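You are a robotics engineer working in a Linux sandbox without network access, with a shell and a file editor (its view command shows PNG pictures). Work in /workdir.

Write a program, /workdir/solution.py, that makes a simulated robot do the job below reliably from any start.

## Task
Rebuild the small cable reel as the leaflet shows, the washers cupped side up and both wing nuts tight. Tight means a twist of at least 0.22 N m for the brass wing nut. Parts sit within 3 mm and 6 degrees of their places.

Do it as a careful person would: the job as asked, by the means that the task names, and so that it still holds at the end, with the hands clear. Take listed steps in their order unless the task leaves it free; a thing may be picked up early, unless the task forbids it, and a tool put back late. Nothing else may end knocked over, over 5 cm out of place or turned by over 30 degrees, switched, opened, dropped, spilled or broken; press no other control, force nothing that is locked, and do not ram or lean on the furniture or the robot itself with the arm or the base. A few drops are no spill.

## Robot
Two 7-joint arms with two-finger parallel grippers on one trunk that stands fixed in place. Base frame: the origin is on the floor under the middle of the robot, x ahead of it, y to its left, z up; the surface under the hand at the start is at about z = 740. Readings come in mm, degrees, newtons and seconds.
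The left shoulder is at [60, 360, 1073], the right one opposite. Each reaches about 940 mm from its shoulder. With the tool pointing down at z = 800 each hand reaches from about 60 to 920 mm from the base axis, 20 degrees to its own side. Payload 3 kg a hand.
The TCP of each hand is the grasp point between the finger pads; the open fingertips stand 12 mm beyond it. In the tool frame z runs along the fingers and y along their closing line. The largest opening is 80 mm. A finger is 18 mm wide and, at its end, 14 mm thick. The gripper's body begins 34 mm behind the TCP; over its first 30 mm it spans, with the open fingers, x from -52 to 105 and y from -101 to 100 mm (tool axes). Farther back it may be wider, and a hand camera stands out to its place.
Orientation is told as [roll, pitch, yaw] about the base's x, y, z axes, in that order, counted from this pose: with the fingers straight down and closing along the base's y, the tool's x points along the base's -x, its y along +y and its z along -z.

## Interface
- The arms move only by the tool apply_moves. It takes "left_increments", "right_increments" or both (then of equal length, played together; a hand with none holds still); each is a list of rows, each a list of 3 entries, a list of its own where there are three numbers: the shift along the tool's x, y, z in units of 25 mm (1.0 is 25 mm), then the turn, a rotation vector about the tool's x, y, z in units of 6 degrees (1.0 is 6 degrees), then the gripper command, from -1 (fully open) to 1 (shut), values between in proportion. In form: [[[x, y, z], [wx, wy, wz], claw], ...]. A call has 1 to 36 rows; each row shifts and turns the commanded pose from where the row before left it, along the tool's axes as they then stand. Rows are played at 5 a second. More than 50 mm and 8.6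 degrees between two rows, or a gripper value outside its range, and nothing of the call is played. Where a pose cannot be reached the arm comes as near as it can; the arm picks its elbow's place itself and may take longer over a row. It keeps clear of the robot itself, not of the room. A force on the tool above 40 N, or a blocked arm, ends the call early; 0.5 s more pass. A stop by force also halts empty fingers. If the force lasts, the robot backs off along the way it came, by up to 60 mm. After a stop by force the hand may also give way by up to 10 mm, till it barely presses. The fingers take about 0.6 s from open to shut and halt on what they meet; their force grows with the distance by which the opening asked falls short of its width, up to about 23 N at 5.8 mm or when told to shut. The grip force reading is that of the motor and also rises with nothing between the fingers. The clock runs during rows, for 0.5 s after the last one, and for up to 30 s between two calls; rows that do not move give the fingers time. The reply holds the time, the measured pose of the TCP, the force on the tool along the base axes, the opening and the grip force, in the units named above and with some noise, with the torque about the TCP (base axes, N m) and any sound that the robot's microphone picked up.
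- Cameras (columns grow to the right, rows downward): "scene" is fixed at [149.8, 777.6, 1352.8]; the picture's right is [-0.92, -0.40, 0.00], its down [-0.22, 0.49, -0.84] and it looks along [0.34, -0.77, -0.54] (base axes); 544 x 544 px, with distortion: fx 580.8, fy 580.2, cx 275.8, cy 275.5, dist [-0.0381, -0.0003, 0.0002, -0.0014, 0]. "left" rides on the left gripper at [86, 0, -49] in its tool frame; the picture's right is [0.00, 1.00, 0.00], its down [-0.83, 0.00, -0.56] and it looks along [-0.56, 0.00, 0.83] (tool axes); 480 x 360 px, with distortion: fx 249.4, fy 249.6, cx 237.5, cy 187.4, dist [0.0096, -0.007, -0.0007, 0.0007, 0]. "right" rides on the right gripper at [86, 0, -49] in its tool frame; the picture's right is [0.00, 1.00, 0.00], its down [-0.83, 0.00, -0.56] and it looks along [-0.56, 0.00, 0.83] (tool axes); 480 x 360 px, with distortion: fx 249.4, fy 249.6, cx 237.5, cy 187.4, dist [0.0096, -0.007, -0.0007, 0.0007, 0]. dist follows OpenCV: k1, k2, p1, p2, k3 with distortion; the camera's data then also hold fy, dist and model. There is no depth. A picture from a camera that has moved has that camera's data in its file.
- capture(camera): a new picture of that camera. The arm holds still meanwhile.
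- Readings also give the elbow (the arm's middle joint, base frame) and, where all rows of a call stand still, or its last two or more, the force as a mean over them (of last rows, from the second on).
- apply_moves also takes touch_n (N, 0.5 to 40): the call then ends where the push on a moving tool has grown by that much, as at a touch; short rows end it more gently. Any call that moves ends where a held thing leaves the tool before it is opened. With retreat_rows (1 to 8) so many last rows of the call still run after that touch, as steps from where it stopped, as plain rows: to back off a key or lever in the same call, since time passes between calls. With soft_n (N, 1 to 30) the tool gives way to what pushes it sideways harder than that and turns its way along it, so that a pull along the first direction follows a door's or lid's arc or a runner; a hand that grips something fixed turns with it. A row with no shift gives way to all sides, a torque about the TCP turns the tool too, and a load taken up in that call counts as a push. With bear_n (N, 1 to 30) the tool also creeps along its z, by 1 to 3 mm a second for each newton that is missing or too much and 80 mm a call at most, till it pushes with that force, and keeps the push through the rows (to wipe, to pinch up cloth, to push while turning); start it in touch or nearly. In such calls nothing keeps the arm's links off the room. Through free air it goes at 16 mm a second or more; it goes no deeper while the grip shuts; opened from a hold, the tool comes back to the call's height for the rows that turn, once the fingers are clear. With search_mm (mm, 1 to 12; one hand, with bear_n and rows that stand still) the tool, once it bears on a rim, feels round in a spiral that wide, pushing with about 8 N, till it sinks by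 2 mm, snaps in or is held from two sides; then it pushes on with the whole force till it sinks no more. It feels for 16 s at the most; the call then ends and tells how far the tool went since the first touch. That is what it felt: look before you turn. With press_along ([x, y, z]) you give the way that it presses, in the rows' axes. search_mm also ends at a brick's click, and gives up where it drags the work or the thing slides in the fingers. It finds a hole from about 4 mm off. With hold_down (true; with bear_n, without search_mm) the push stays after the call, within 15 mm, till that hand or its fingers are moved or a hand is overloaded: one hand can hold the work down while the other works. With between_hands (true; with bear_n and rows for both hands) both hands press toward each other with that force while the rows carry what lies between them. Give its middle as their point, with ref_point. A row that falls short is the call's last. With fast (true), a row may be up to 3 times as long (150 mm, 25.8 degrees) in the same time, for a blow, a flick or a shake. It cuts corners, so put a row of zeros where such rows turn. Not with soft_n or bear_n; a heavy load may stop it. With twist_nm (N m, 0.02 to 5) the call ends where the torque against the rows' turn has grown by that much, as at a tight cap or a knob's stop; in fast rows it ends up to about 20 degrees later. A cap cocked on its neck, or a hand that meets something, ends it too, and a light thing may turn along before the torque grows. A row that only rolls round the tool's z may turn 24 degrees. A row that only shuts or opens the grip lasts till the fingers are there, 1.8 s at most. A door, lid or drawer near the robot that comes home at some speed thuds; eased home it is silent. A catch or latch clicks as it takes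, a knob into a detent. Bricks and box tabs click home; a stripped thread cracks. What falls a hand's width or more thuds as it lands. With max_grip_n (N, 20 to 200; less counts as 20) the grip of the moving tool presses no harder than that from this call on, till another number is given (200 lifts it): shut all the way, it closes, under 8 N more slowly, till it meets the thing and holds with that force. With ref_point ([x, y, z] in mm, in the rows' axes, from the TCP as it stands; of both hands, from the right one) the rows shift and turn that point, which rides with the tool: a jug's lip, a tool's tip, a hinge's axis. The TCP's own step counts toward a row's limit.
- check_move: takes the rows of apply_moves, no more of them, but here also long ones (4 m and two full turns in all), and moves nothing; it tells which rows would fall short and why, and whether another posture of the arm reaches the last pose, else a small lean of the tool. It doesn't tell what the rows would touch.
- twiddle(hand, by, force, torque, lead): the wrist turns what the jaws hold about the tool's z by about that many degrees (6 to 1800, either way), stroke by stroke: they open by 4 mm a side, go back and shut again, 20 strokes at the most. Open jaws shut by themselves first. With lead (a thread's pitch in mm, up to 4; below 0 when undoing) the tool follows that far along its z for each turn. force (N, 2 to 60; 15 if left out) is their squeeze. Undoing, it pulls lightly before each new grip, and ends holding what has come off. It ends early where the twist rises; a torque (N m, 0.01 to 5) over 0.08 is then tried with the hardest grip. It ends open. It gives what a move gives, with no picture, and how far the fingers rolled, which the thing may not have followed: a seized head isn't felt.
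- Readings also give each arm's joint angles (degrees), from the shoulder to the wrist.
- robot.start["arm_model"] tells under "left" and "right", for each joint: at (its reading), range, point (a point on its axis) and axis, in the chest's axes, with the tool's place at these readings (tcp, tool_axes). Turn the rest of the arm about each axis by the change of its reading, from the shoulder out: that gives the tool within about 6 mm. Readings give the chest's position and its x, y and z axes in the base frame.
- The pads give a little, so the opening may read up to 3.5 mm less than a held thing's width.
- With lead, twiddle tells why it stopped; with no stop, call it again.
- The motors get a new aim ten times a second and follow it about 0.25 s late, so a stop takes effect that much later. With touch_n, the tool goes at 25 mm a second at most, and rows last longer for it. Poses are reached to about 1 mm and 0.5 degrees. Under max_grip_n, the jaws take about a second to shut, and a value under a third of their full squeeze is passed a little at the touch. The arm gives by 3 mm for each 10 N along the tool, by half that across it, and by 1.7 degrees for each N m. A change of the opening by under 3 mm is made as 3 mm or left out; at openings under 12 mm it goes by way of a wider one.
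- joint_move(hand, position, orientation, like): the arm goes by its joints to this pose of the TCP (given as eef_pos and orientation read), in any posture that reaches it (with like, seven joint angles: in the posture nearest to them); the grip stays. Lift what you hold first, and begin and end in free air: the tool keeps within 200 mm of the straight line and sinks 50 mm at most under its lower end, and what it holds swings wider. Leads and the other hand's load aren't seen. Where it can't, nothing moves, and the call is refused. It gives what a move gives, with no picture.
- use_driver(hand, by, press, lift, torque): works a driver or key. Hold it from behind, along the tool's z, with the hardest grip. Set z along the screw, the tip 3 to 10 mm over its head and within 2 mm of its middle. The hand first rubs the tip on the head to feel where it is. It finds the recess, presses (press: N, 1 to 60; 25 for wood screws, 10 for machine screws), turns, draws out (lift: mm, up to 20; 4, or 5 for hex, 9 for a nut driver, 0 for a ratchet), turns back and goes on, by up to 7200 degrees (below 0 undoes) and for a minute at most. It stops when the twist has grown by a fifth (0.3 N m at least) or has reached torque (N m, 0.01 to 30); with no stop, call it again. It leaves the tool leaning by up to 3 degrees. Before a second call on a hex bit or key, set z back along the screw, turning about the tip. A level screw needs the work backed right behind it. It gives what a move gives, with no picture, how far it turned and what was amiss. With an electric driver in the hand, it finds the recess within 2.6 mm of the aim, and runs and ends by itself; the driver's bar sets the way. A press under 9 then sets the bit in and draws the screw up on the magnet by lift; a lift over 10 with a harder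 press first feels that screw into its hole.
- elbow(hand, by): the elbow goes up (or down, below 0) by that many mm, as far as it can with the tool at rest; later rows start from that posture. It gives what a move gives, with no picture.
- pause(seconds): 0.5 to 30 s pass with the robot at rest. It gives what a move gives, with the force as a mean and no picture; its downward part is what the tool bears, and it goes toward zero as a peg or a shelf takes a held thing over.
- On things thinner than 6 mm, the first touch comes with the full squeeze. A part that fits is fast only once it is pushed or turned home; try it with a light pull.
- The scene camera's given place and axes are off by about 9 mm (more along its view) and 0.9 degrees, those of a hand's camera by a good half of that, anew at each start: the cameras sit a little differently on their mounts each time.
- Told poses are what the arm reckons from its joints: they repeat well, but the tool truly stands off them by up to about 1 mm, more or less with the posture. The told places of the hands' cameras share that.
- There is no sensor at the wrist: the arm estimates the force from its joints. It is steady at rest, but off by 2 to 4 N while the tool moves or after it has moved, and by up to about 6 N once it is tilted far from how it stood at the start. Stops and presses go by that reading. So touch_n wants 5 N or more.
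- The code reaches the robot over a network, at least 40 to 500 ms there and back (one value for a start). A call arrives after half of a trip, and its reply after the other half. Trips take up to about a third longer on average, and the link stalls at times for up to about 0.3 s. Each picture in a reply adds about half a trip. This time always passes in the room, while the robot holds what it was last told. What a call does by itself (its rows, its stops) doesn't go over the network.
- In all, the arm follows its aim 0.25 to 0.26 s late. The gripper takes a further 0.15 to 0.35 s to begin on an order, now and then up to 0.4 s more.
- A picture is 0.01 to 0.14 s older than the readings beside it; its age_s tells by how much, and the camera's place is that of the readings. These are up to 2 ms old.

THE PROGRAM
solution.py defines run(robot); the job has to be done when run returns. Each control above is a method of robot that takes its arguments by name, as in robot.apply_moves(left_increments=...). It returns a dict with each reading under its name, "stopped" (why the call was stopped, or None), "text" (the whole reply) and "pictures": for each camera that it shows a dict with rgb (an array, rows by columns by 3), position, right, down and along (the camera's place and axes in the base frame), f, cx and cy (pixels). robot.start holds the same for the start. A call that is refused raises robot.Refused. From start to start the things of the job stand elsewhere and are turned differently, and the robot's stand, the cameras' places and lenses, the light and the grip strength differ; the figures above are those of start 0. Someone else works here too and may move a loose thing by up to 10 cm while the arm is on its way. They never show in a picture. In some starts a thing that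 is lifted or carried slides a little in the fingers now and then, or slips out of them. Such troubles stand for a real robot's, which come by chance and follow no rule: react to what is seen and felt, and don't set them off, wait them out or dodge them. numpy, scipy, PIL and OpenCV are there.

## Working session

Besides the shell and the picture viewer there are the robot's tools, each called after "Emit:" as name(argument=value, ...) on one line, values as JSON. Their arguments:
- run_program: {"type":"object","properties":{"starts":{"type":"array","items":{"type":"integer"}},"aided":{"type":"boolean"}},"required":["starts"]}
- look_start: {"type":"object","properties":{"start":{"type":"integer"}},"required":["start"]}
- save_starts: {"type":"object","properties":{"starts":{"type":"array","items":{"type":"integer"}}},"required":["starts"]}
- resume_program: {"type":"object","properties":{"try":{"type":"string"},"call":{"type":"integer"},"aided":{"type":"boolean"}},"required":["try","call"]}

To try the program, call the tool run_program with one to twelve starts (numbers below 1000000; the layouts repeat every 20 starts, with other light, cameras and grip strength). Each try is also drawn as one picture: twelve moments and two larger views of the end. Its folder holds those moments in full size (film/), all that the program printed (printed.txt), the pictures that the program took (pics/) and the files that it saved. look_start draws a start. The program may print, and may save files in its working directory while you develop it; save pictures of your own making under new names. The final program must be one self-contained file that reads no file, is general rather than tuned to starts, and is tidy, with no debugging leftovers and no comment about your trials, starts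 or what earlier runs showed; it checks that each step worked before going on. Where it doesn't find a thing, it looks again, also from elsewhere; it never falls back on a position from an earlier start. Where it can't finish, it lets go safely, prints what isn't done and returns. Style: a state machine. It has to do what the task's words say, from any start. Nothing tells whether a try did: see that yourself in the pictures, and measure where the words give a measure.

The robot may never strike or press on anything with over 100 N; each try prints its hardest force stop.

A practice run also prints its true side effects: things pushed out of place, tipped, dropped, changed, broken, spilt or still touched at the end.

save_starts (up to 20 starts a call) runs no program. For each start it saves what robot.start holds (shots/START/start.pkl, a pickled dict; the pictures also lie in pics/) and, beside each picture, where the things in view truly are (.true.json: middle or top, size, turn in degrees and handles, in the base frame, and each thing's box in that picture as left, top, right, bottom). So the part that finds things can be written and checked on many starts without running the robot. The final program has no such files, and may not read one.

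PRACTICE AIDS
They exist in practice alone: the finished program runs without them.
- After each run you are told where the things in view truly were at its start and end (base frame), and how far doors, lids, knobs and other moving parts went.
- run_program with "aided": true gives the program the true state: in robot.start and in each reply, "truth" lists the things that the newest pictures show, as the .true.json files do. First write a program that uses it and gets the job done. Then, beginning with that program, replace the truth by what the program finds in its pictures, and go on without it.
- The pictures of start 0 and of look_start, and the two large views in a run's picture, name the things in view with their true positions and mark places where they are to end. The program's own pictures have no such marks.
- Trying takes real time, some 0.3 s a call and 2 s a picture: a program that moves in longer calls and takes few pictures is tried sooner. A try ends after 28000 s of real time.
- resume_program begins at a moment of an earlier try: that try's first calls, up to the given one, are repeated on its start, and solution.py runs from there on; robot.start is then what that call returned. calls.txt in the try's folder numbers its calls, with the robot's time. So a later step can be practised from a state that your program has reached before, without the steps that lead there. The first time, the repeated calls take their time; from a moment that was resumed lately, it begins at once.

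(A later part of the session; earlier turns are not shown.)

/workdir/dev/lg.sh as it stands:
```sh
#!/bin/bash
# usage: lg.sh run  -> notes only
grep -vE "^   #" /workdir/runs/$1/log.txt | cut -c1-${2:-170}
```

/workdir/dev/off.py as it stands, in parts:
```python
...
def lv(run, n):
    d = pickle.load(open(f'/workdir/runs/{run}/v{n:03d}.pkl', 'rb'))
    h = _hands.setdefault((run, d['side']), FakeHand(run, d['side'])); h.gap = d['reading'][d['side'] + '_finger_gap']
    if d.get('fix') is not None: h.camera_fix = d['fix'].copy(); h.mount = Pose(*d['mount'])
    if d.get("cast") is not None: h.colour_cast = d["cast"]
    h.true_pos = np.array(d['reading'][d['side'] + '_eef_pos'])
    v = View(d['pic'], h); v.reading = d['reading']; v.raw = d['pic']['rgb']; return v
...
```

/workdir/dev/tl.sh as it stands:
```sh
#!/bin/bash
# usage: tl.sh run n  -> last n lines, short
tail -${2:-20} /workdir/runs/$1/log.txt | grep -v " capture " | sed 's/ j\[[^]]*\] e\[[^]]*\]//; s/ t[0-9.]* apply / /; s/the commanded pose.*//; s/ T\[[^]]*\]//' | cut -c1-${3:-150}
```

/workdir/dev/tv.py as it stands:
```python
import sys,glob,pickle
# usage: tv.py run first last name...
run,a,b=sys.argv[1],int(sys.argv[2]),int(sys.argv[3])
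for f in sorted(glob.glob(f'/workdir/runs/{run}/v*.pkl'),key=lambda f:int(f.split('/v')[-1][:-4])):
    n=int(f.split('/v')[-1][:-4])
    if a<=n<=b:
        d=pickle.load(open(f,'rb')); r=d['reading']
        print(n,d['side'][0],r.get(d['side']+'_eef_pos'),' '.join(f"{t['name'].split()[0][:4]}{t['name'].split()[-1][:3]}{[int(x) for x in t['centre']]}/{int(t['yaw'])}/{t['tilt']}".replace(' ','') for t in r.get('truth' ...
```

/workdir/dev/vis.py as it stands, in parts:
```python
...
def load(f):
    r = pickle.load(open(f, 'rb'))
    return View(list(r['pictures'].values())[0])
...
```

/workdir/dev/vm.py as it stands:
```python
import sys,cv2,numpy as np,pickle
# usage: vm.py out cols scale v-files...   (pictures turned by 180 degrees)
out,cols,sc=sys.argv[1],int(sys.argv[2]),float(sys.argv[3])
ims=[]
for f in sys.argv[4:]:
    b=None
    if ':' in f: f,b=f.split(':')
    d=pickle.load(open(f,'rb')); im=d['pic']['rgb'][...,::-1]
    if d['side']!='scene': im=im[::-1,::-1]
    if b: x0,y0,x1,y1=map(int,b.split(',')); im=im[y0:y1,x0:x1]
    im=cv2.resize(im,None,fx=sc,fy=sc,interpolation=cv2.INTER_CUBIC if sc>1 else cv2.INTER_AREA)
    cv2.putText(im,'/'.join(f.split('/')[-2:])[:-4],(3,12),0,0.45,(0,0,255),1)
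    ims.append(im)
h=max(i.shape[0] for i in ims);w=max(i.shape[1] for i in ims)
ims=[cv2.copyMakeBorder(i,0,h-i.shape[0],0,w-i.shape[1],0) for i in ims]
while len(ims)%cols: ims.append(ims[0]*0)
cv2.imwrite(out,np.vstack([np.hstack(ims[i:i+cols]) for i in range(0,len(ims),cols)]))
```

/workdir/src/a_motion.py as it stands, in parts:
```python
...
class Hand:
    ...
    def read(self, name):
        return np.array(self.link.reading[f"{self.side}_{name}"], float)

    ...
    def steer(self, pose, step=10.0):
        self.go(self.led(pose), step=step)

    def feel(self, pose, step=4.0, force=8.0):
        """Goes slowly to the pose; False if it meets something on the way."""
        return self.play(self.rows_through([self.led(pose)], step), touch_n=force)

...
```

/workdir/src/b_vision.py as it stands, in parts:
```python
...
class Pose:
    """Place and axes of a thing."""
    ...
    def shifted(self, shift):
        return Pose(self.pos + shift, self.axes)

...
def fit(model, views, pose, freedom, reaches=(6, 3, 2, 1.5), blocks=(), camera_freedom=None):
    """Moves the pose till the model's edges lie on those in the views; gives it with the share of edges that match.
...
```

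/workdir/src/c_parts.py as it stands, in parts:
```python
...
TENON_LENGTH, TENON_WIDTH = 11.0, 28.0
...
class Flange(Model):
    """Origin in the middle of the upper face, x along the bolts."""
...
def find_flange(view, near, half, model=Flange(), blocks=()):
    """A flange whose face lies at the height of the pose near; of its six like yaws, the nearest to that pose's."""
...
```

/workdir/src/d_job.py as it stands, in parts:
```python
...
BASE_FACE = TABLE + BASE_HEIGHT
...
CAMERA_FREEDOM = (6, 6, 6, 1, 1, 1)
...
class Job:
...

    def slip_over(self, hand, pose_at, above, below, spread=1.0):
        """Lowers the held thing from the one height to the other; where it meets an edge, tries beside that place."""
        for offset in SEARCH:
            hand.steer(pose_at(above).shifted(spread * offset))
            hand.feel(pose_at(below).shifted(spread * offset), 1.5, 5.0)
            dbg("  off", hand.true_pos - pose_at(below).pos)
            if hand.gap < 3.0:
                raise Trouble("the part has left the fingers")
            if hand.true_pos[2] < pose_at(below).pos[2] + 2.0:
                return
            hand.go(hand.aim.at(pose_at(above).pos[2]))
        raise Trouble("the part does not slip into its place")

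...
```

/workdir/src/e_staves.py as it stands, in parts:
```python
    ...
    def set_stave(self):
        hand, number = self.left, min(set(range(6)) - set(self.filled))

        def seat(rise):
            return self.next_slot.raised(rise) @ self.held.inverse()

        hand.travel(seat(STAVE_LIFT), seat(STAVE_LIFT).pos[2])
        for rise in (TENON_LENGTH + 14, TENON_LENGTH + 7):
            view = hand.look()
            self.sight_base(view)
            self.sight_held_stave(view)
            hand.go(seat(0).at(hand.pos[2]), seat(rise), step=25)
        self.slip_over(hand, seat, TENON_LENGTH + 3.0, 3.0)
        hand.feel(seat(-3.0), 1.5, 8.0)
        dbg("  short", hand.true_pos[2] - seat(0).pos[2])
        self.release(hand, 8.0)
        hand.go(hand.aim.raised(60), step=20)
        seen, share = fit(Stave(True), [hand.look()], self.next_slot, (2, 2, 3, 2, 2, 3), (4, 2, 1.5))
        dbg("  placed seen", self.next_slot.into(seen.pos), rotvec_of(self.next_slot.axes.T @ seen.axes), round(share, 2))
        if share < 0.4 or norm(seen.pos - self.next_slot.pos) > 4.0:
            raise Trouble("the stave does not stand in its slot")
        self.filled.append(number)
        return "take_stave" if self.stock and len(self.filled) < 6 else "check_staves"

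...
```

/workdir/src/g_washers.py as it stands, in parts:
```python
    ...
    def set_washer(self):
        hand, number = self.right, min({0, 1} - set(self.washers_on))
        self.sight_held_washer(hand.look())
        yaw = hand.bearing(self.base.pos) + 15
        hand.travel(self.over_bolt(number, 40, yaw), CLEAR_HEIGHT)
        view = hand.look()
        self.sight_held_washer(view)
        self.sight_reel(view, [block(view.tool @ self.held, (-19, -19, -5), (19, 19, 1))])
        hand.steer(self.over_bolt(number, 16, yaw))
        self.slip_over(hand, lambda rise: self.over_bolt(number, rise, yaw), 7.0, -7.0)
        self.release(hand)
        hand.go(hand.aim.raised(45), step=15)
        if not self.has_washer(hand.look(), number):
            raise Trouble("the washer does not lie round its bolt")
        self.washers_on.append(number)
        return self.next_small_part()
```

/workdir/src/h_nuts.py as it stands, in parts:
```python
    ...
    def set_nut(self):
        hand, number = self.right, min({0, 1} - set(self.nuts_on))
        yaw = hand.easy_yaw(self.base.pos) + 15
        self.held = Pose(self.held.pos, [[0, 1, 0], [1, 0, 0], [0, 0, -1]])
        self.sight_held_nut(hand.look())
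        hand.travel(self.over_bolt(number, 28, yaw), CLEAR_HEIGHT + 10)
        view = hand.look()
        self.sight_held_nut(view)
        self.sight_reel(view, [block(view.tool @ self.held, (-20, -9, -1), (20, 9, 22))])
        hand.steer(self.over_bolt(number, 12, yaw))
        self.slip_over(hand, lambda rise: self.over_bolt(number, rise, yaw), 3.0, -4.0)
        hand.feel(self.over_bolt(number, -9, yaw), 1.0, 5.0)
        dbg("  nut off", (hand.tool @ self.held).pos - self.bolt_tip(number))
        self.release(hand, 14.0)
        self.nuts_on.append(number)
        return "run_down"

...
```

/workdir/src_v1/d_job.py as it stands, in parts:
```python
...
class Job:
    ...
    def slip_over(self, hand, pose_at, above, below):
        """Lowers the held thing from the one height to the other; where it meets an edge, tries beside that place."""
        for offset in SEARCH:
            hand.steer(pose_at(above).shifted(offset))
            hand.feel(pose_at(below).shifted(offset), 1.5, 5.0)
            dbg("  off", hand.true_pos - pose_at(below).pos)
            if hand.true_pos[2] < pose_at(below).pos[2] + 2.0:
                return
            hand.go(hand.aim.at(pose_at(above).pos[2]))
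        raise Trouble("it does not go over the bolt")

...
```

Emit:
run_program(starts=[1,2,6,8,9,10,12,15,18,19], aided=true)

```text
start 1: the program ran to its end; ended at 221 s after 115 calls; force stops 0; side effects: none; picture: runs/028_start1/film.png
truly, at the start (base frame, mm): bolted reel flange middle [568.0, 23.0, 803.0], turned -95.0 degrees; reel stave middle [476.0, 373.0, 801.0], turned 12.0 degrees; reel stave middle [491.0, 307.0, 801.0], turned 12.0 degrees; reel stave middle [505.0, 240.0, 801.0], turned 12.0 degrees; reel stave middle [594.0, 398.0, 801.0], turned 12.0 degrees; reel stave middle [608.0, 332.0, 801.0], turned 12.0 degrees; reel stave middle [622.0, 265.0, 801.0], turned 12.0 degrees; loose reel flange middle [599.0, -234.0, 790.0], turned -82.0 degrees; cupped washer middle [432.0, -174.0, 761.0], turned -82.0 degrees; cupped washer middle [439.0, -225.0, 761.0], turned -82.0 degrees; brass wing nut middle [463.0, -297.0, 757.0], turned -34.0 degrees; brass wing nut middle [525.0, -340.0, 757.0], turned 143.0 degrees; stave board middle [549.0, 319.0, 750.0], turned -78.0 degrees; leaflet middle [854.0, -38.0, 873.0], turned -91.0 degrees; flange board middle [554.0, -240.0, 762.0], turned -82.0 degrees
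truly, at the end (base frame, mm): bolted reel flange middle [567.0, 24.0, 803.0], turned -95.0 degrees; reel stave middle [495.0, 150.0, 746.0], turned -49.0 degrees; reel stave middle [514.0, -1.0, 797.0], turned 25.0 degrees; reel stave middle [573.0, 81.0, 797.0], turned -95.0 degrees; reel stave middle [602.0, 153.0, 791.0], turned -121.0 degrees; reel stave middle [562.0, -33.0, 797.0], turned -95.0 degrees; reel stave middle [519.0, 57.0, 797.0], turned -35.0 degrees; loose reel flange middle [599.0, -234.0, 790.0], turned -82.0 degrees; cupped washer middle [432.0, -174.0, 761.0], turned -82.0 degrees; cupped washer middle [439.0, -225.0, 761.0], turned -82.0 degrees; brass wing nut middle [463.0, -297.0, 757.0], turned -34.0 degrees; brass wing nut middle [525.0, -340.0, 757.0], turned 143.0 degrees; flange board middle [554.0, -240.0, 762.0], turned -82.0 degrees; stave board middle [549.0, 319.0, 750.0], turned -78.0 degrees

start 2: the program ran to its end; ended at 206 s after 98 calls; force stops 0; side effects: none; picture: runs/028_start2/film.png
truly, at the start (base frame, mm): bolted reel flange middle [451.0, 83.0, 803.0], turned -68.0 degrees; reel stave middle [422.0, 444.0, 801.0], turned 7.0 degrees; reel stave middle [430.0, 376.0, 801.0], turned 7.0 degrees; reel stave middle [438.0, 309.0, 801.0], turned 7.0 degrees; reel stave middle [541.0, 459.0, 801.0], turned 7.0 degrees; reel stave middle [549.0, 391.0, 801.0], turned 7.0 degrees; reel stave middle [557.0, 324.0, 801.0], turned 7.0 degrees; loose reel flange middle [543.0, -191.0, 790.0], turned -88.0 degrees; cupped washer middle [382.0, -115.0, 761.0], turned -88.0 degrees; cupped washer middle [385.0, -167.0, 761.0], turned -88.0 degrees; brass wing nut middle [387.0, -223.0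, 762.0], turned 2.0 degrees; brass wing nut middle [442.0, -306.0, 757.0], turned -26.0 degrees; stave board middle [490.0, 384.0, 750.0], turned -83.0 degrees; flange board middle [498.0, -193.0, 762.0], turned -88.0 degrees; leaflet middle [770.0, 56.0, 873.0], turned -88.0 degrees
truly, at the end (base frame, mm): bolted reel flange middle [451.0, 83.0, 803.0], turned -68.0 degrees; reel stave middle [506.0, 322.0, 767.0], turned 40.0 degrees; reel stave middle [488.0, 129.0, 797.0], turned -128.0 degrees; reel stave middle [473.0, 30.0, 797.0], turned -68.0 degrees; reel stave middle [541.0, 459.0, 801.0], turned 7.0 degrees; reel stave middle [488.0, 288.0, 755.0], turned -103.0 degrees; reel stave middle [509.0, 75.0, 797.0], turned 172.0 degrees; loose reel flange middle [543.0, -191.0, 790.0], turned -88.0 degrees; cupped washer middle [382.0, -115.0, 761.0], turned -88.0 degrees; cupped washer middle [385.0, -167.0, 761.0], turned -88.0 degrees; brass wing nut middle [387.0, -223.0, 762.0], turned 2.0 degrees; brass wing nut middle [442.0, -306.0, 757.0], turned -26.0 degrees; flange board middle [498.0, -193.0, 762.0], turned -88.0 degrees; stave board middle [490.0, 384.0, 750.0], turned -83.0 degrees

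start 6: the program ran to its end; ended at 128 s after 64 calls; force stops 0; side effects: none; picture: runs/028_start6/film.png
truly, at the start (base frame, mm): bolted reel flange middle [463.0, -34.0, 803.0], turned 68.0 degrees; reel stave middle [453.0, 315.0, 801.0], turned -2.0 degrees; reel stave middle [451.0, 247.0, 801.0], turned -2.0 degrees; reel stave middle [448.0, 179.0, 801.0], turned -2.0 degrees; reel stave middle [573.0, 312.0, 801.0], turned -2.0 degrees; reel stave middle [570.0, 244.0, 801.0], turned -2.0 degrees; reel stave middle [568.0, 176.0, 801.0], turned -2.0 degrees; loose reel flange middle [527.0, -310.0, 790.0], turned -90.0 degrees; cupped washer middle [370.0, -228.0, 761.0], turned -90.0 degrees; cupped washer middle [370.0, -280.0, 761.0], turned -90.0 degrees; brass wing nut middle [370.0, -336.0, 762.0], turned 0.0 degrees; brass wing nut middle [390.0, -391.0, 757.0], turned 128.0 degrees; flange board middle [482.0, -310.0, 762.0], turned -90.0 degrees; stave board middle [511.0, 246.0, 750.0], turned -92.0 degrees; leaflet middle [788.0, 3.0, 873.0], turned -89.0 degrees
truly, at the end (base frame, mm): bolted reel flange middle [463.0, -33.0, 803.0], turned 68.0 degrees; reel stave middle [453.0, 315.0, 801.0], turned -2.0 degrees; reel stave middle [327.0, 90.0, 746.0], turned -43.0 degrees; reel stave middle [484.0, 21.0, 797.0], turned -112.0 degrees; reel stave middle [573.0, 312.0, 801.0], turned -2.0 degrees; reel stave middle [570.0, 244.0, 801.0], turned -2.0 degrees; reel stave middle [494.0, 89.0, 791.0], turned -28.0 degrees; loose reel flange middle [527.0, -310.0, 790.0], turned -90.0 degrees; cupped washer middle [370.0, -228.0, 761.0], turned -90.0 degrees; cupped washer middle [370.0, -280.0, 761.0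], turned -90.0 degrees; brass wing nut middle [370.0, -336.0, 762.0], turned 0.0 degrees; brass wing nut middle [390.0, -391.0, 757.0], turned 128.0 degrees; flange board middle [482.0, -310.0, 762.0], turned -90.0 degrees; stave board middle [511.0, 246.0, 750.0], turned -92.0 degrees

start 8: the program ran to its end; ended at 108 s after 59 calls; force stops 0; side effects: rl stave1 is still touched; picture: runs/028_start8/film.png
truly, at the start (base frame, mm): bolted reel flange middle [460.0, 69.0, 803.0], turned -46.0 degrees; reel stave middle [421.0, 420.0, 801.0], turned 2.0 degrees; reel stave middle [424.0, 353.0, 801.0], turned 2.0 degrees; reel stave middle [426.0, 285.0, 801.0], turned 2.0 degrees; reel stave middle [541.0, 425.0, 801.0], turned 2.0 degrees; reel stave middle [544.0, 357.0, 801.0], turned 2.0 degrees; reel stave middle [546.0, 289.0, 801.0], turned 2.0 degrees; loose reel flange middle [514.0, -201.0, 790.0], turned -90.0 degrees; cupped washer middle [356.0, -120.0, 761.0], turned -90.0 degrees; cupped washer middle [357.0, -172.0, 761.0], turned -90.0 degrees; brass wing nut middle [409.0, -249.0, 757.0], turned 86.0 degrees; brass wing nut middle [368.0, -311.0, 757.0], turned 67.0 degrees; stave board middle [484.0, 355.0, 750.0], turned -88.0 degrees; leaflet middle [798.0, 111.0, 873.0], turned -85.0 degrees; flange board middle [469.0, -201.0, 762.0], turned -90.0 degrees
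truly, at the end (base frame, mm): bolted reel flange middle [461.0, 70.0, 803.0], turned -46.0 degrees; reel stave middle [421.0, 420.0, 801.0], turned 2.0 degrees; reel stave middle [424.0, 353.0, 801.0], turned 1.0 degrees; reel stave middle [501.0, 28.0, 797.0], turned 134.0 degrees; reel stave middle [541.0, 425.0, 801.0], turned 2.0 degrees; reel stave middle [544.0, 357.0, 801.0], turned 2.0 degrees; reel stave middle [517.0, 84.0, 797.0], turned -166.0 degrees; loose reel flange middle [514.0, -201.0, 790.0], turned -90.0 degrees; cupped washer middle [356.0, -120.0, 761.0], turned -90.0 degrees; cupped washer middle [357.0, -172.0, 761.0], turned -90.0 degrees; brass wing nut middle [409.0, -249.0, 757.0], turned 86.0 degrees; brass wing nut middle [368.0, -311.0, 757.0], turned 67.0 degrees; stave board middle [484.0, 355.0, 750.0], turned -88.0 degrees; flange board middle [469.0, -201.0, 762.0], turned -90.0 degrees; leaflet middle [798.0, 111.0, 873.0], turned -85.0 degrees
TROUBLE take_stave the left hand did not get through: stopped in row 4 (left hand): the held thing left the tool; the commanded pose is now the measured one

start 9: the program ran to its end; ended at 118 s after 69 calls; force stops 0; side effects: rl stave5 is still touched; picture: runs/028_start9/film.png
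truly, at the start (base frame, mm): bolted reel flange middle [430.0, 15.0, 803.0], turned 177.0 degrees; reel stave middle [385.0, 395.0, 801.0], turned -7.0 degrees; reel stave middle [376.0, 327.0, 801.0], turned -7.0 degrees; reel stave middle [368.0, 260.0, 801.0], turned -7.0 degrees; reel stave middle [504.0, 380.0, 801.0], turned -7.0 degrees; reel stave middle [496.0, 313.0, 801.0], turned -7.0 degrees; reel stave middle [487.0, 245.0, 801.0], turned -7.0 degrees; loose reel flange middle [469.0, -263.0, 790.0], turned -79.0 degrees; cupped washer middle [300.0, -212.0, 761.0], turned -79.0 degrees; cupped washer middle [309.0, -263.0, 761.0], turned -79.0 degrees; brass wing nut middle [331.0, -352.0, 757.0], turned -70.0 degrees; brass wing nut middle [394.0, -373.0, 757.0], turned -55.0 degrees; stave board middle [436.0, 320.0, 750.0], turned -97.0 degrees; flange board middle [425.0, -272.0, 762.0], turned -79.0 degrees; leaflet middle [738.0, 150.0, 873.0], turned -95.0 degrees
truly, at the end (base frame, mm): bolted reel flange middle [430.0, 13.0, 803.0], turned 176.0 degrees; reel stave middle [385.0, 395.0, 801.0], turned -7.0 degrees; reel stave middle [376.0, 327.0, 801.0], turned -7.0 degrees; reel stave middle [368.0, 260.0, 801.0], turned -7.0 degrees; reel stave middle [504.0, 380.0, 801.0], turned -7.0 degrees; reel stave middle [496.0, 313.0, 801.0], turned -7.0 degrees; reel stave middle [489.0, 9.0, 805.0], turned 177.0 degrees; loose reel flange middle [469.0, -263.0, 790.0], turned -79.0 degrees; cupped washer middle [300.0, -212.0, 761.0], turned -79.0 degrees; cupped washer middle [309.0, -263.0, 761.0], turned -79.0 degrees; brass wing nut middle [331.0, -352.0, 757.0], turned -70.0 degrees; brass wing nut middle [394.0, -373.0, 757.0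], turned -55.0 degrees; leaflet middle [738.0, 150.0, 873.0], turned -95.0 degrees; flange board middle [425.0, -272.0, 762.0], turned -79.0 degrees; stave board middle [436.0, 320.0, 750.0], turned -97.0 degrees
TROUBLE set_stave the part does not slip into its place

start 10: the program ran to its end; ended at 38 s after 19 calls; force stops 0; side effects: none; picture: runs/028_start10/film.png
truly, at the start (base frame, mm): bolted reel flange middle [745.0, 25.0, 803.0], turned -67.0 degrees; reel stave middle [660.0, 376.0, 801.0], turned 14.0 degrees; reel stave middle [676.0, 310.0, 801.0], turned 14.0 degrees; reel stave middle [692.0, 244.0, 801.0], turned 14.0 degrees; reel stave middle [776.0, 404.0, 801.0], turned 14.0 degrees; reel stave middle [792.0, 338.0, 801.0], turned 14.0 degrees; reel stave middle [808.0, 272.0, 801.0], turned 14.0 degrees; loose reel flange middle [777.0, -260.0, 790.0], turned -90.0 degrees; cupped washer middle [620.0, -178.0, 761.0], turned -90.0 degrees; cupped washer middle [620.0, -230.0, 761.0], turned -90.0 degrees; brass wing nut middle [711.0, -376.0, 748.0], turned -149.0 degrees; brass wing nut middle [654.0, -353.0, 757.0], turned 107.0 degrees; flange board middle [732.0, -260.0, 762.0], turned -90.0 degrees; stave board middle [734.0, 324.0, 750.0], turned -76.0 degrees
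truly, at the end (base frame, mm): bolted reel flange middle [745.0, 25.0, 803.0], turned -67.0 degrees; reel stave middle [660.0, 376.0, 801.0], turned 14.0 degrees; reel stave middle [676.0, 310.0, 801.0], turned 14.0 degrees; reel stave middle [692.0, 244.0, 801.0], turned 14.0 degrees; reel stave middle [776.0, 404.0, 801.0], turned 14.0 degrees; reel stave middle [792.0, 338.0, 801.0], turned 14.0 degrees; reel stave middle [808.0, 272.0, 801.0], turned 14.0 degrees; loose reel flange middle [777.0, -260.0, 790.0], turned -90.0 degrees; cupped washer middle [620.0, -178.0, 761.0], turned -90.0 degrees; cupped washer middle [620.0, -230.0, 761.0], turned -90.0 degrees; brass wing nut middle [711.0, -376.0, 748.0], turned -149.0 degrees; brass wing nut middle [654.0, -353.0, 757.0], turned 107.0 degrees; stave board middle [734.0, 324.0, 750.0], turned -76.0 degrees; flange board middle [732.0, -260.0, 762.0], turned -90.0 degrees
TROUBLE find_rack a slot is out of sight

start 12: the program ran to its end; ended at 76 s after 42 calls; force stops 0; side effects: rl stave5 is still touched; picture: runs/028_start12/film.png
truly, at the start (base frame, mm): bolted reel flange middle [425.0, 27.0, 803.0], turned 19.0 degrees; reel stave middle [431.0, 363.0, 801.0], turned 8.0 degrees; reel stave middle [440.0, 295.0, 801.0], turned 8.0 degrees; reel stave middle [450.0, 228.0, 801.0], turned 8.0 degrees; reel stave middle [550.0, 379.0, 801.0], turned 8.0 degrees; reel stave middle [559.0, 312.0, 801.0], turned 8.0 degrees; reel stave middle [569.0, 245.0, 801.0], turned 8.0 degrees; loose reel flange middle [564.0, -256.0, 790.0], turned -88.0 degrees; cupped washer middle [404.0, -179.0, 761.0], turned -88.0 degrees; cupped washer middle [406.0, -231.0, 761.0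], turned -88.0 degrees; brass wing nut middle [461.0, -317.0, 757.0], turned -77.0 degrees; brass wing nut middle [425.0, -365.0, 757.0], turned -104.0 degrees; flange board middle [519.0, -257.0, 762.0], turned -88.0 degrees; stave board middle [500.0, 304.0, 750.0], turned -82.0 degrees; leaflet middle [806.0, -10.0, 873.0], turned -85.0 degrees
truly, at the end (base frame, mm): bolted reel flange middle [425.0, 27.0, 803.0], turned 19.0 degrees; reel stave middle [431.0, 363.0, 801.0], turned 8.0 degrees; reel stave middle [440.0, 295.0, 801.0], turned 8.0 degrees; reel stave middle [480.0, 47.0, 797.0], turned -161.0 degrees; reel stave middle [550.0, 379.0, 801.0], turned 8.0 degrees; reel stave middle [559.0, 312.0, 801.0], turned 8.0 degrees; reel stave middle [568.0, 245.0, 801.0], turned 8.0 degrees; loose reel flange middle [564.0, -256.0, 790.0], turned -88.0 degrees; cupped washer middle [404.0, -179.0, 761.0], turned -88.0 degrees; cupped washer middle [406.0, -231.0, 761.0], turned -88.0 degrees; brass wing nut middle [461.0, -317.0, 757.0], turned -77.0 degrees; brass wing nut middle [425.0, -365.0, 757.0], turned -104.0 degrees; stave board middle [500.0, 304.0, 750.0], turned -82.0 degrees; flange board middle [519.0, -257.0, 762.0], turned -88.0 degrees; leaflet middle [806.0, -10.0, 873.0], turned -85.0 degrees
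TROUBLE take_stave the left hand did not get through: stopped in row 4 (left hand): the held thing left the tool; the commanded pose is now the measured one

start 15: the program ran to its end; ended at 148 s after 81 calls; force stops 0; side effects: none; picture: runs/028_start15/film.png
truly, at the start (base frame, mm): bolted reel flange middle [454.0, -19.0, 803.0], turned 108.0 degrees; reel stave middle [364.0, 325.0, 801.0], turned 1.0 degrees; reel stave middle [364.0, 257.0, 801.0], turned 1.0 degrees; reel stave middle [365.0, 189.0, 801.0], turned 1.0 degrees; reel stave middle [484.0, 326.0, 801.0], turned 1.0 degrees; reel stave middle [484.0, 258.0, 801.0], turned 1.0 degrees; reel stave middle [485.0, 190.0, 801.0], turned 1.0 degrees; loose reel flange middle [506.0, -303.0, 790.0], turned -97.0 degrees; cupped washer middle [361.0, -201.0, 761.0], turned -97.0 degrees; cupped washer middle [354.0, -253.0, 761.0], turned -97.0 degrees; brass wing nut middle [370.0, -405.0, 748.0], turned 80.0 degrees; brass wing nut middle [418.0, -393.0, 757.0], turned 8.0 degrees; leaflet middle [755.0, -31.0, 873.0], turned -91.0 degrees; flange board middle [461.0, -297.0, 762.0], turned -97.0 degrees; stave board middle [424.0, 258.0, 750.0], turned -89.0 degrees
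truly, at the end (base frame, mm): bolted reel flange middle [454.0, -19.0, 803.0], turned 108.0 degrees; reel stave middle [364.0, 325.0, 801.0], turned 1.0 degrees; reel stave middle [514.0, 271.0, 765.0], turned -179.0 degrees; reel stave middle [510.0, -31.0, 797.0], turned 168.0 degrees; reel stave middle [484.0, 326.0, 801.0], turned 1.0 degrees; reel stave middle [557.0, 162.0, 755.0], turned -11.0 degrees; reel stave middle [471.0, -74.0, 797.0], turned -72.0 degrees; loose reel flange middle [506.0, -303.0, 790.0], turned -97.0 degrees; cupped washer middle [361.0, -201.0, 761.0], turned -97.0 degrees; cupped washer middle [354.0, -253.0, 761.0], turned -97.0 degrees; brass wing nut middle [370.0, -405.0, 748.0], turned 80.0 degrees; brass wing nut middle [418.0, -393.0, 757.0], turned 8.0 degrees; flange board middle [461.0, -297.0, 762.0], turned -97.0 degrees; stave board middle [424.0, 258.0, 750.0], turned -89.0 degrees

start 18: the program ran to its end; ended at 37 s after 17 calls; force stops 0; side effects: none; picture: runs/028_start18/film.png
truly, at the start (base frame, mm): bolted reel flange middle [483.0, -88.0, 803.0], turned 31.0 degrees; reel stave middle [359.0, 265.0, 801.0], turned 3.0 degrees; reel stave middle [363.0, 197.0, 801.0], turned 3.0 degrees; reel stave middle [366.0, 129.0, 801.0], turned 3.0 degrees; reel stave middle [479.0, 271.0, 801.0], turned 3.0 degrees; reel stave middle [482.0, 203.0, 801.0], turned 3.0 degrees; reel stave middle [486.0, 136.0, 801.0], turned 3.0 degrees; loose reel flange middle [476.0, -367.0, 790.0], turned -94.0 degrees; cupped washer middle [325.0, -274.0, 761.0], turned -94.0 degrees; cupped washer middle [321.0, -326.0, 761.0], turned -94.0 degrees; brass wing nut middle [439.0, -481.0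, 748.0], turned -166.0 degrees; brass wing nut middle [339.0, -437.0, 757.0], turned 30.0 degrees; leaflet middle [756.0, 10.0, 873.0], turned -96.0 degrees; flange board middle [431.0, -364.0, 762.0], turned -94.0 degrees; stave board middle [422.0, 200.0, 750.0], turned -87.0 degrees
truly, at the end (base frame, mm): bolted reel flange middle [483.0, -88.0, 803.0], turned 31.0 degrees; reel stave middle [359.0, 265.0, 801.0], turned 3.0 degrees; reel stave middle [363.0, 197.0, 801.0], turned 3.0 degrees; reel stave middle [366.0, 129.0, 801.0], turned 3.0 degrees; reel stave middle [479.0, 271.0, 801.0], turned 3.0 degrees; reel stave middle [482.0, 203.0, 801.0], turned 3.0 degrees; reel stave middle [486.0, 136.0, 801.0], turned 3.0 degrees; loose reel flange middle [476.0, -367.0, 790.0], turned -94.0 degrees; cupped washer middle [325.0, -274.0, 761.0], turned -94.0 degrees; cupped washer middle [321.0, -326.0, 761.0], turned -94.0 degrees; brass wing nut middle [439.0, -481.0, 748.0], turned -166.0 degrees; brass wing nut middle [339.0, -437.0, 757.0], turned 30.0 degrees; flange board middle [431.0, -364.0, 762.0], turned -94.0 degrees; leaflet middle [756.0, 10.0, 873.0], turned -96.0 degrees; stave board middle [422.0, 200.0, 750.0], turned -87.0 degrees
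TROUBLE find_base the views of the left camera do not agree

start 19: the program ran to its end; ended at 206 s after 115 calls; force stops 0; side effects: none; picture: runs/028_start19/film.png
truly, at the start (base frame, mm): bolted reel flange middle [598.0, -18.0, 803.0], turned -18.0 degrees; reel stave middle [552.0, 354.0, 801.0], turned -1.0 degrees; reel stave middle [550.0, 286.0, 801.0], turned -1.0 degrees; reel stave middle [549.0, 218.0, 801.0], turned -1.0 degrees; reel stave middle [672.0, 351.0, 801.0], turned -1.0 degrees; reel stave middle [670.0, 283.0, 801.0], turned -1.0 degrees; reel stave middle [669.0, 215.0, 801.0], turned -1.0 degrees; loose reel flange middle [635.0, -360.0, 790.0], turned -110.0 degrees; cupped washer middle [514.0, -230.0, 761.0], turned -110.0 degrees; cupped washer middle [497.0, -279.0, 761.0], turned -110.0 degrees; brass wing nut middle [467.0, -403.0, 757.0], turned -49.0 degrees; brass wing nut middle [507.0, -424.0, 757.0], turned 99.0 degrees; stave board middle [610.0, 285.0, 750.0], turned -91.0 degrees; flange board middle [592.0, -344.0, 762.0], turned -110.0 degrees; leaflet middle [886.0, -46.0, 873.0], turned -90.0 degrees
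truly, at the end (base frame, mm): bolted reel flange middle [598.0, -18.0, 803.0], turned -18.0 degrees; reel stave middle [481.0, 119.0, 763.0], turned 43.0 degrees; reel stave middle [586.0, 39.0, 797.0], turned -77.0 degrees; reel stave middle [653.0, -35.0, 797.0], turned 163.0 degrees; reel stave middle [630.0, 216.0, 800.0], turned 11.0 degrees; reel stave middle [543.0, 0.0, 797.0], turned -18.0 degrees; reel stave middle [641.0, 22.0, 797.0], turned -138.0 degrees; loose reel flange middle [635.0, -360.0, 790.0], turned -110.0 degrees; cupped washer middle [514.0, -230.0, 761.0], turned -110.0 degrees; cupped washer middle [497.0, -279.0, 761.0], turned -110.0 degrees; brass wing nut middle [467.0, -403.0, 757.0], turned -49.0 degrees; brass wing nut middle [507.0, -424.0, 757.0], turned 99.0 degrees; flange board middle [592.0, -344.0, 762.0], turned -110.0 degrees; stave board middle [610.0, 285.0, 750.0], turned -91.0 degrees
```

```bash
cd /workdir && dev/tl.sh 028_start12 16 170; echo; dev/lg.sh 028_start9 | tail -22 | grep -v ">>" | head -14; echo; dev/tl.sh 028_start18 12 170; python3 dev/vm.py m.png 4 0.5 runs/028_start18/v0{11,13,15,17}.pkl runs/028_start10/v019.pkl runs/028_start9/v0{25,27,29}.pkl 2>&1 | tail -1; ls runs/028_start9/*.pkl | xargs -n1 basename | tr '\n' ' '
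```

```text
   #33 l n4 p[484.3,47.8,841.0] o[0.0,0.5,-160.6] F[1.6,0.8,4.0] g45.2/26.9 {'touch_n': 8.0}
  short -0.65
   #34 l n1 p[484.3,47.8,841.0] o[0.0,0.5,-160.6] F[2.1,0.2,-0.7] g54.2/0.0 
   #35 l n5 p[484.0,48.4,899.6] o[0.1,0.1,-160.7] F[1.0,-1.3,0.4] g54.2/0.0 
   NEW 36 reel stave [480.  47. 797.] -161.0 0
  placed seen [-0.29 -0.07 -0.96] [0.15 0.3  0.03] 0.99
STATE take_stave after call 36
   #37 l n25 p[564.5,244.7,890.1] o[0.0,-0.1,8.1] F[1.2,0.8,0.2] g54.2/0.0 
  stave seen [-0.81 -0.5  -0.24] 0.08 0.86
   #39 l n5 p[564.1,244.1,865.5] o[0.1,0.0,7.6] F[-0.4,-0.2,0.4] g54.2/0.1 
   #40 l n6 p[564.8,244.2,840.3] o[0.1,0.0,8.1] F[1.2,0.4,-0.8] g54.2/0.1 {'touch_n': 8.0}
   #41 l n1 p[564.8,244.2,840.4] o[0.1,0.0,8.1] F[1.4,0.6,-0.8] g45.4/26.6 
   #42 l n4 p[565.3,244.1,856.5] o[0.1,0.0,8.1] F[1.1,0.8,-0.4] g35.4/0.1 
      >> stopped in row 4 (left hand): the held thing left the tool; 

  off [0.4  1.52 3.25]
  off [-0.8   0.02  3.05]
  off [ 0.1  -1.38  3.25]
  off [2.5  0.62 3.35]
  off [1.1  1.22 3.35]
  off [-0.1   1.42  3.05]
  off [-1.4   1.32  3.15]
  off [-1.6  -0.38  3.15]
  off [-1.6  -1.08  3.05]
  off [ 0.7  -1.48  3.15]
  off [ 1.5  -1.68  3.35]

top [ 475.52 -367.13  795.89] 85.78 0.97 [-0.72  0.75 -3.38 -0.35 -0.09 -0.27] [ 0.06  0.02 -0.08]
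   #9 r n20 p[419.5,-329.8,1030.4] o[0.0,-0.2,-0.1] F[1.1,-1.0,-2.6] g80.1/0.0 
STATE find_base after call 9
   #10 l n6 p[472.3,170.2,1081.3] o[0.1,14.1,-0.1] F[0.4,2.2,-1.8] g80.1/0.1 
   #12 l n25 p[490.6,-92.1,943.5] o[-0.1,12.3,172.3] F[0.2,2.4,-1.2] g80.1/0.1 
   #14 l n17 p[428.5,5.3,947.3] o[0.0,-7.6,-67.7] F[0.8,1.3,-0.3] g80.1/0.0 
   #16 l n10 p[462.3,-87.2,955.3] o[-0.2,19.3,-18.0] F[-1.2,2.0,-2.4] g80.1/0.0 
FileNotFoundError: [Errno 2] No such file or directory: 'runs/028_start9/v025.pkl'
v002.pkl v004.pkl v006.pkl v008.pkl v011.pkl v013.pkl v015.pkl v017.pkl v019.pkl v021.pkl v027.pkl v029.pkl 
```

```bash
cd /workdir && python3 dev/vm.py m.png 3 0.7 runs/028_start18/v0{11,15}.pkl runs/028_start10/v019.pkl runs/028_start9/v0{21,27,29}.pkl; dev/lg.sh 028_start9 | sed -n '/^base/,/  off/p' | cut -c1-120; python3 dev/tv.py 028_start9 19 30 bolted; sed -n '/#29 capture/,/#33/p' runs/028_start9/log.txt | sed 's/ j\[[^]]*\] e\[[^]]*\]//' | cut -c1-150; dev/tl.sh 028_start8 4 120
```

```text
base [429.21  14.03 757.44] -3.6 1.0 [-4.48  6.47  0.23 -0.41 -0.05  0.25]
STATE find_rack after call 17
  board [435.7  319.46 749.44] -6.92 0.88
rack [435.7  319.46 749.44] -6.92 [0, 1, 2, 3, 4, 5] []
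STATE take_stave after call 19
  stave seen [-1.17 -0.2  -0.19] -0.04 0.8
STATE set_stave after call 25
  base seen [ 0.3  -0.05  0.04] -0.03 1.0
  held seen [ 0.06 -0.58 -0.21] [0.09 0.19 0.02] 0.75
  base seen [-0.42  0.14 -0.09] -0.01 0.95
  held seen [-0.02 -0.19  0.41] [ 0.01 -0.04  0.  ] 0.57
      >> stopped in row 8 (left hand): the force on the tool changed by as much as was asked; the commanded pose now lie
  off [ 0.2  -0.08  3.35]
19 l [484.2, 300.8, 1056.4] boltfla[430,15,803]/177/0
21 l [482.0, 245.6, 891.8] boltfla[430,15,803]/177/0
27 l [491.4, 10.3, 975.2] boltfla[430,15,803]/177/0
29 l [490.6, 10.7, 863.1] boltfla[430,15,803]/177/0
   #29 capture left
  base seen [-0.42  0.14 -0.09] -0.01 0.95
  held seen [-0.02 -0.19  0.41] [ 0.01 -0.04  0.  ] 0.57
   #30 t57.0 apply l n4 p[490.4,10.9,855.6] o[0.2,0.3,176.7] F[0.9,0.3,0.7] T[0.03,0.14,0.22] g44.9/32.8 
   #31 t58.2 apply l n3 p[491.0,10.2,851.2] o[0.2,0.3,176.7] F[0.4,0.5,0.1] T[0.0,0.11,0.22] g44.9/33.1 
   #32 t60.4 apply l n8 p[491.2,10.3,843.6] o[0.2,0.3,176.7] F[0.4,0.4,0.8] T[-0.04,0.04,0.2] g44.9/32.6 {'touch_n': 5.0}
      >> stopped in row 8 (left hand): the force on the tool changed by as much as was asked; the commanded pose now lies on the row's line, as far al
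  off [ 0.2  -0.08  3.35]
   #33 t61.7 apply l n3 p[491.1,10.5,851.5] o[0.2,0.3,176.7] F[0.9,0.2,-0.3] T[-0.01,0.13,0.22] g44.9/32.5 
   #57 l n6 p[420.1,352.7,841.5] o[0.2,0.1,2.5] F[-0.8,0.4,-0.4] g54.2/0.0 {'touch_n': 8.0}
   #58 l n1 p[420.0,353.0,841.6] o[-0.1,-0.2,2.5] F[-1.0,1.0,1.1] g45.2/32.0 
   #59 l n4 p[420.3,353.1,857.3] o[-0.2,-0.2,2.5] F[-2.3,1.6,-0.1] g35.2/0.1 
      >> stopped in row 4 (left hand): the held thing left the tool; 
```

View /workdir/m.png

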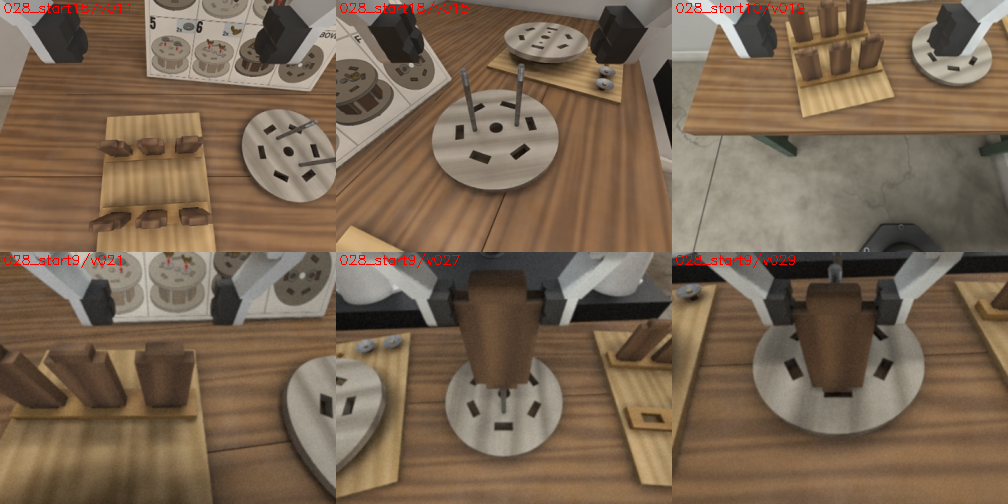

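```bash
cd /workdir && cat > dev/b3.py <<'E'
exec(open('/workdir/dev/off.py').read())
vs=[lv('028_start18',n) for n in (11,13,15,17)]
f=find_flange(vs[0],Pose((600,50,BASE_FACE)),420.); print(f.pos,f.yaw)
for k in (0,1):
    vs[0].hand.camera_fix=np.zeros(6)
    g=f if k==0 else find_flange(vs[1],f,200.); print(g.pos,g.yaw)
    p,s=fit(Flange(),vs,g,(20,20,10,0,0,10),(14,10,6,3,2,1.5),camera_freedom=CAMERA_FREEDOM); print(p.pos,p.yaw,s,vs[0].hand.camera_fix)
E
python3 dev/b3.py; python3 - <<'E'
def sub(p, a, b):
    s=open(p).read(); assert s.count(a)==1, (p, a, s.count(a)); open(p,'w').write(s.replace(a,b))
import os; os.chdir('/workdir')
sub('src/d_job.py','def slip_over(self, hand, pose_at, above, below, spread=1.0):','def slip_over(self, hand, pose_at, above, below, force):')
sub('src/d_job.py','''            hand.steer(pose_at(above).shifted(spread * offset))
            hand.feel(pose_at(below).shifted(spread * offset), 1.5, 5.0)''','''            hand.steer(pose_at(above).shifted(offset))
            hand.feel(pose_at(below).shifted(offset), 1.5, force)''')
sub('src/e_staves.py','''        self.slip_over(hand, seat, TENON_LENGTH + 3.0, 3.0)
        hand.feel(seat(-3.0), 1.5, 8.0)''','''        self.slip_over(hand, seat, TENON_LENGTH + 3.0, 3.0, 16.0)
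        hand.feel(seat(-3.0), 1.5, 12.0)''')
sub('src/g_washers.py','yaw), 7.0, -7.0)','yaw), 7.0, -7.0, 5.0)')
sub('src/h_nuts.py','yaw), 3.0, -4.0)','yaw), 3.0, -4.0, 5.0)')
E
dev/build.sh take_top runs/028_start9/state025.txt
```

```text
[467.36 -88.8  768.36] -28.52846003812393
[467.36 -88.8  768.36] -28.52846003812393
[467.84 -86.18 765.98] -28.578297724989987 0.4326568265682657 [-3.45 -6.76  6.54 -0.67  0.18 -0.11]
[497.99 -88.6  770.82] -28.617183750320503
[500.08 -86.32 764.22] -29.976597632763802 0.3315068493150685 [ 0.23 -5.86  5.47 -0.4  -0.75  1.21]
built
```

Emit:
resume_program(try="028_start9", call=25, aided=true)

```text
start 9: the program ran to its end; ended at 296 s after 149 calls; force stops 0; side effects: none; picture: runs/029_start9/film.png
truly, at the start (base frame, mm): bolted reel flange middle [430.0, 15.0, 803.0], turned 177.0 degrees; reel stave middle [385.0, 395.0, 801.0], turned -7.0 degrees; reel stave middle [376.0, 327.0, 801.0], turned -7.0 degrees; reel stave middle [368.0, 260.0, 801.0], turned -7.0 degrees; reel stave middle [504.0, 380.0, 801.0], turned -7.0 degrees; reel stave middle [496.0, 313.0, 801.0], turned -7.0 degrees; reel stave middle [487.0, 245.0, 801.0], turned -7.0 degrees; loose reel flange middle [469.0, -263.0, 790.0], turned -79.0 degrees; cupped washer middle [300.0, -212.0, 761.0], turned -79.0 degrees; cupped washer middle [309.0, -263.0, 761.0], turned -79.0 degrees; brass wing nut middle [331.0, -352.0, 757.0], turned -70.0 degrees; brass wing nut middle [394.0, -373.0, 757.0], turned -55.0 degrees; stave board middle [436.0, 320.0, 750.0], turned -97.0 degrees; flange board middle [425.0, -272.0, 762.0], turned -79.0 degrees; leaflet middle [738.0, 150.0, 873.0], turned -95.0 degrees
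truly, at the end (base frame, mm): bolted reel flange middle [430.0, 14.0, 803.0], turned 176.0 degrees; reel stave middle [455.0, -38.0, 797.0], turned -64.0 degrees; reel stave middle [371.0, 18.0, 797.0], turned -4.0 degrees; reel stave middle [462.0, 62.0, 797.0], turned -124.0 degrees; reel stave middle [397.0, -35.0, 797.0], turned -125.0 degrees; reel stave middle [404.0, 66.0, 797.0], turned -64.0 degrees; reel stave middle [487.0, 9.0, 797.0], turned 176.0 degrees; loose reel flange middle [469.0, -263.0, 790.0], turned -79.0 degrees; cupped washer middle [300.0, -212.0, 761.0], turned -79.0 degrees; cupped washer middle [309.0, -263.0, 761.0], turned -79.0 degrees; brass wing nut middle [331.0, -352.0, 757.0], turned -70.0 degrees; brass wing nut middle [394.0, -373.0, 757.0], turned -55.0 degrees; flange board middle [425.0, -272.0, 762.0], turned -79.0 degrees; stave board middle [436.0, 320.0, 750.0], turned -97.0 degrees; leaflet middle [738.0, 150.0, 873.0], turned -95.0 degrees
TROUBLE set_stave 69 the part does not slip into its place
END take_top
```

```bash
cd /workdir && sed -n '/#29 capture/,/#39/p' runs/029_start9/log.txt | grep -v ">>" | sed 's/ j\[[^]]*\] e\[[^]]*\]//' | cut -c1-130; dev/lg.sh 029_start9 100 | sed -n '/TROUBLE/,$p' | grep -vE ">>|NEW|STATE" | head -24; python3 - <<'E'
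import pickle,glob
for f in sorted(glob.glob('/workdir/runs/029_start9/v*.pkl'))[:5]:
    d=pickle.load(open(f,'rb')); print(f[-8:], [(t['centre'],t['yaw'],t['tilt']) for t in d['reading']['truth'] if 'stave'==t['name'][-5:] and t['centre'][1]<150])
E
```

```text
   #29 capture left
  base seen [-0.41  0.37 -0.07] -0.0 0.99
  held seen [ 0.09 -0.26  0.24] [-0.01  0.03  0.02] 0.57
   #30 t57.0 apply l n4 p[490.5,11.3,855.7] o[0.1,0.1,176.6] F[1.0,0.2,0.6] T[0.05,0.13,0.21] g44.9/32.6 
   #31 t58.2 apply l n3 p[490.7,10.3,851.7] o[-0.1,0.4,177.1] F[-0.3,1.0,-0.4] T[0.01,0.19,0.19] g44.9/32.9 
   #32 t60.5 apply l n8 p[490.8,10.0,843.6] o[0.1,0.5,176.6] F[-0.9,2.3,8.4] T[0.06,0.16,0.15] g44.9/32.6 {'touch_n': 16.0}
  off [ 0.01 -0.53  2.92]
   #33 t61.8 apply l n3 p[490.9,10.2,851.2] o[0.4,0.6,176.6] F[1.1,0.3,-0.1] T[0.05,0.18,0.2] g44.9/33.5 
   #34 t63.0 apply l n3 p[492.0,10.4,852.2] o[0.0,0.0,176.6] F[1.1,0.4,0.3] T[-0.1,0.14,0.16] g44.9/33.0 
   #35 t65.3 apply l n8 p[492.3,10.6,843.6] o[-0.1,0.4,177.1] F[-0.3,1.8,7.6] T[-0.11,0.3,0.21] g44.9/32.4 {'touch_n': 16.0}
  off [1.51 0.07 2.92]
   #36 t66.6 apply l n3 p[491.3,10.5,851.8] o[-0.1,0.5,177.1] F[0.5,0.1,-1.5] T[0.01,0.08,0.18] g44.9/32.7 
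   #37 t67.9 apply l n3 p[491.4,11.4,851.8] o[0.6,0.2,176.6] F[0.7,-0.2,-0.7] T[-0.03,0.03,0.16] g44.9/33.0 
   #38 t70.2 apply l n8 p[491.0,11.0,843.6] o[0.1,0.0,176.5] F[-0.7,2.3,7.7] T[-0.01,0.2,0.18] g44.9/32.7 {'touch_n': 16.0}
  off [0.21 0.47 2.92]
   #39 t71.5 apply l n3 p[489.8,11.6,852.3] o[-0.3,0.0,176.6] F[0.3,-0.1,-0.7] T[-0.1,0.13,0.15] g44.9/32.8 
TROUBLE set_stave the part does not slip into its place
  reel located (array([ 0.33, -1.88, -0.23]), -0.04703186984747276)
  base seen [0.04 0.58 0.08] 0.03 1.0
  held seen [-0.26  0.07 -2.91] [ 0.04 -0.05  0.01] 0.71
  base seen [ 0.02 -0.12 -0.  ] -0.17 0.97
  held seen [-0.65  0.   -1.39] [-0.01  0.01 -0.  ] 0.77
  off [-0.54 -0.5  -0.25]
  short 0.95
  placed seen [-1.38 -1.01 -1.48] [-0.07  0.06 -1.03] 0.94
  stave seen [-1.17 -0.42 -0.72] -0.03 0.86
  base seen [-0.38 -0.32  0.17] -0.07 0.99
  held seen [-0.12  0.22  0.05] [0.07 0.12 0.  ] 0.67
  base seen [-0.05 -0.21 -0.11] -0.21 0.92
  held seen [ 0.02 -0.08 -0.01] [-0.02  0.   -0.01] 0.72
  off [-0.17 -0.2   0.06]
  short -0.94
  placed seen [-0.11 -0.07 -2.18] [-0.04  0.19 -0.33] 0.83
  stave seen [-0.92 -0.47 -0.35] -0.02 0.81
  base seen [0.17 0.19 0.16] 0.14 1.0
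  held seen [-0.24 -0.01 -0.47] [0.04 0.14 0.  ] 0.54
  base seen [ 0.25  0.26 -0.11] -0.17 0.99
  held seen [0.03 0.01 0.02] [0.07 0.04 0.  ] 0.74
  off [ 0.39 -0.16 -0.11]
  short -1.21
v027.pkl [([488.0, 11.0, 935.0], 177.0, 0)]
v029.pkl [([488.0, 11.0, 817.0], 177.0, 0)]
v073.pkl [([353.0, -148.0, 958.0], 157.0, 29)]
v075.pkl [([488.0, 10.0, 928.0], 177.0, 1)]
v077.pkl [([489.0, 11.0, 818.0], 177.0, 1)]
```

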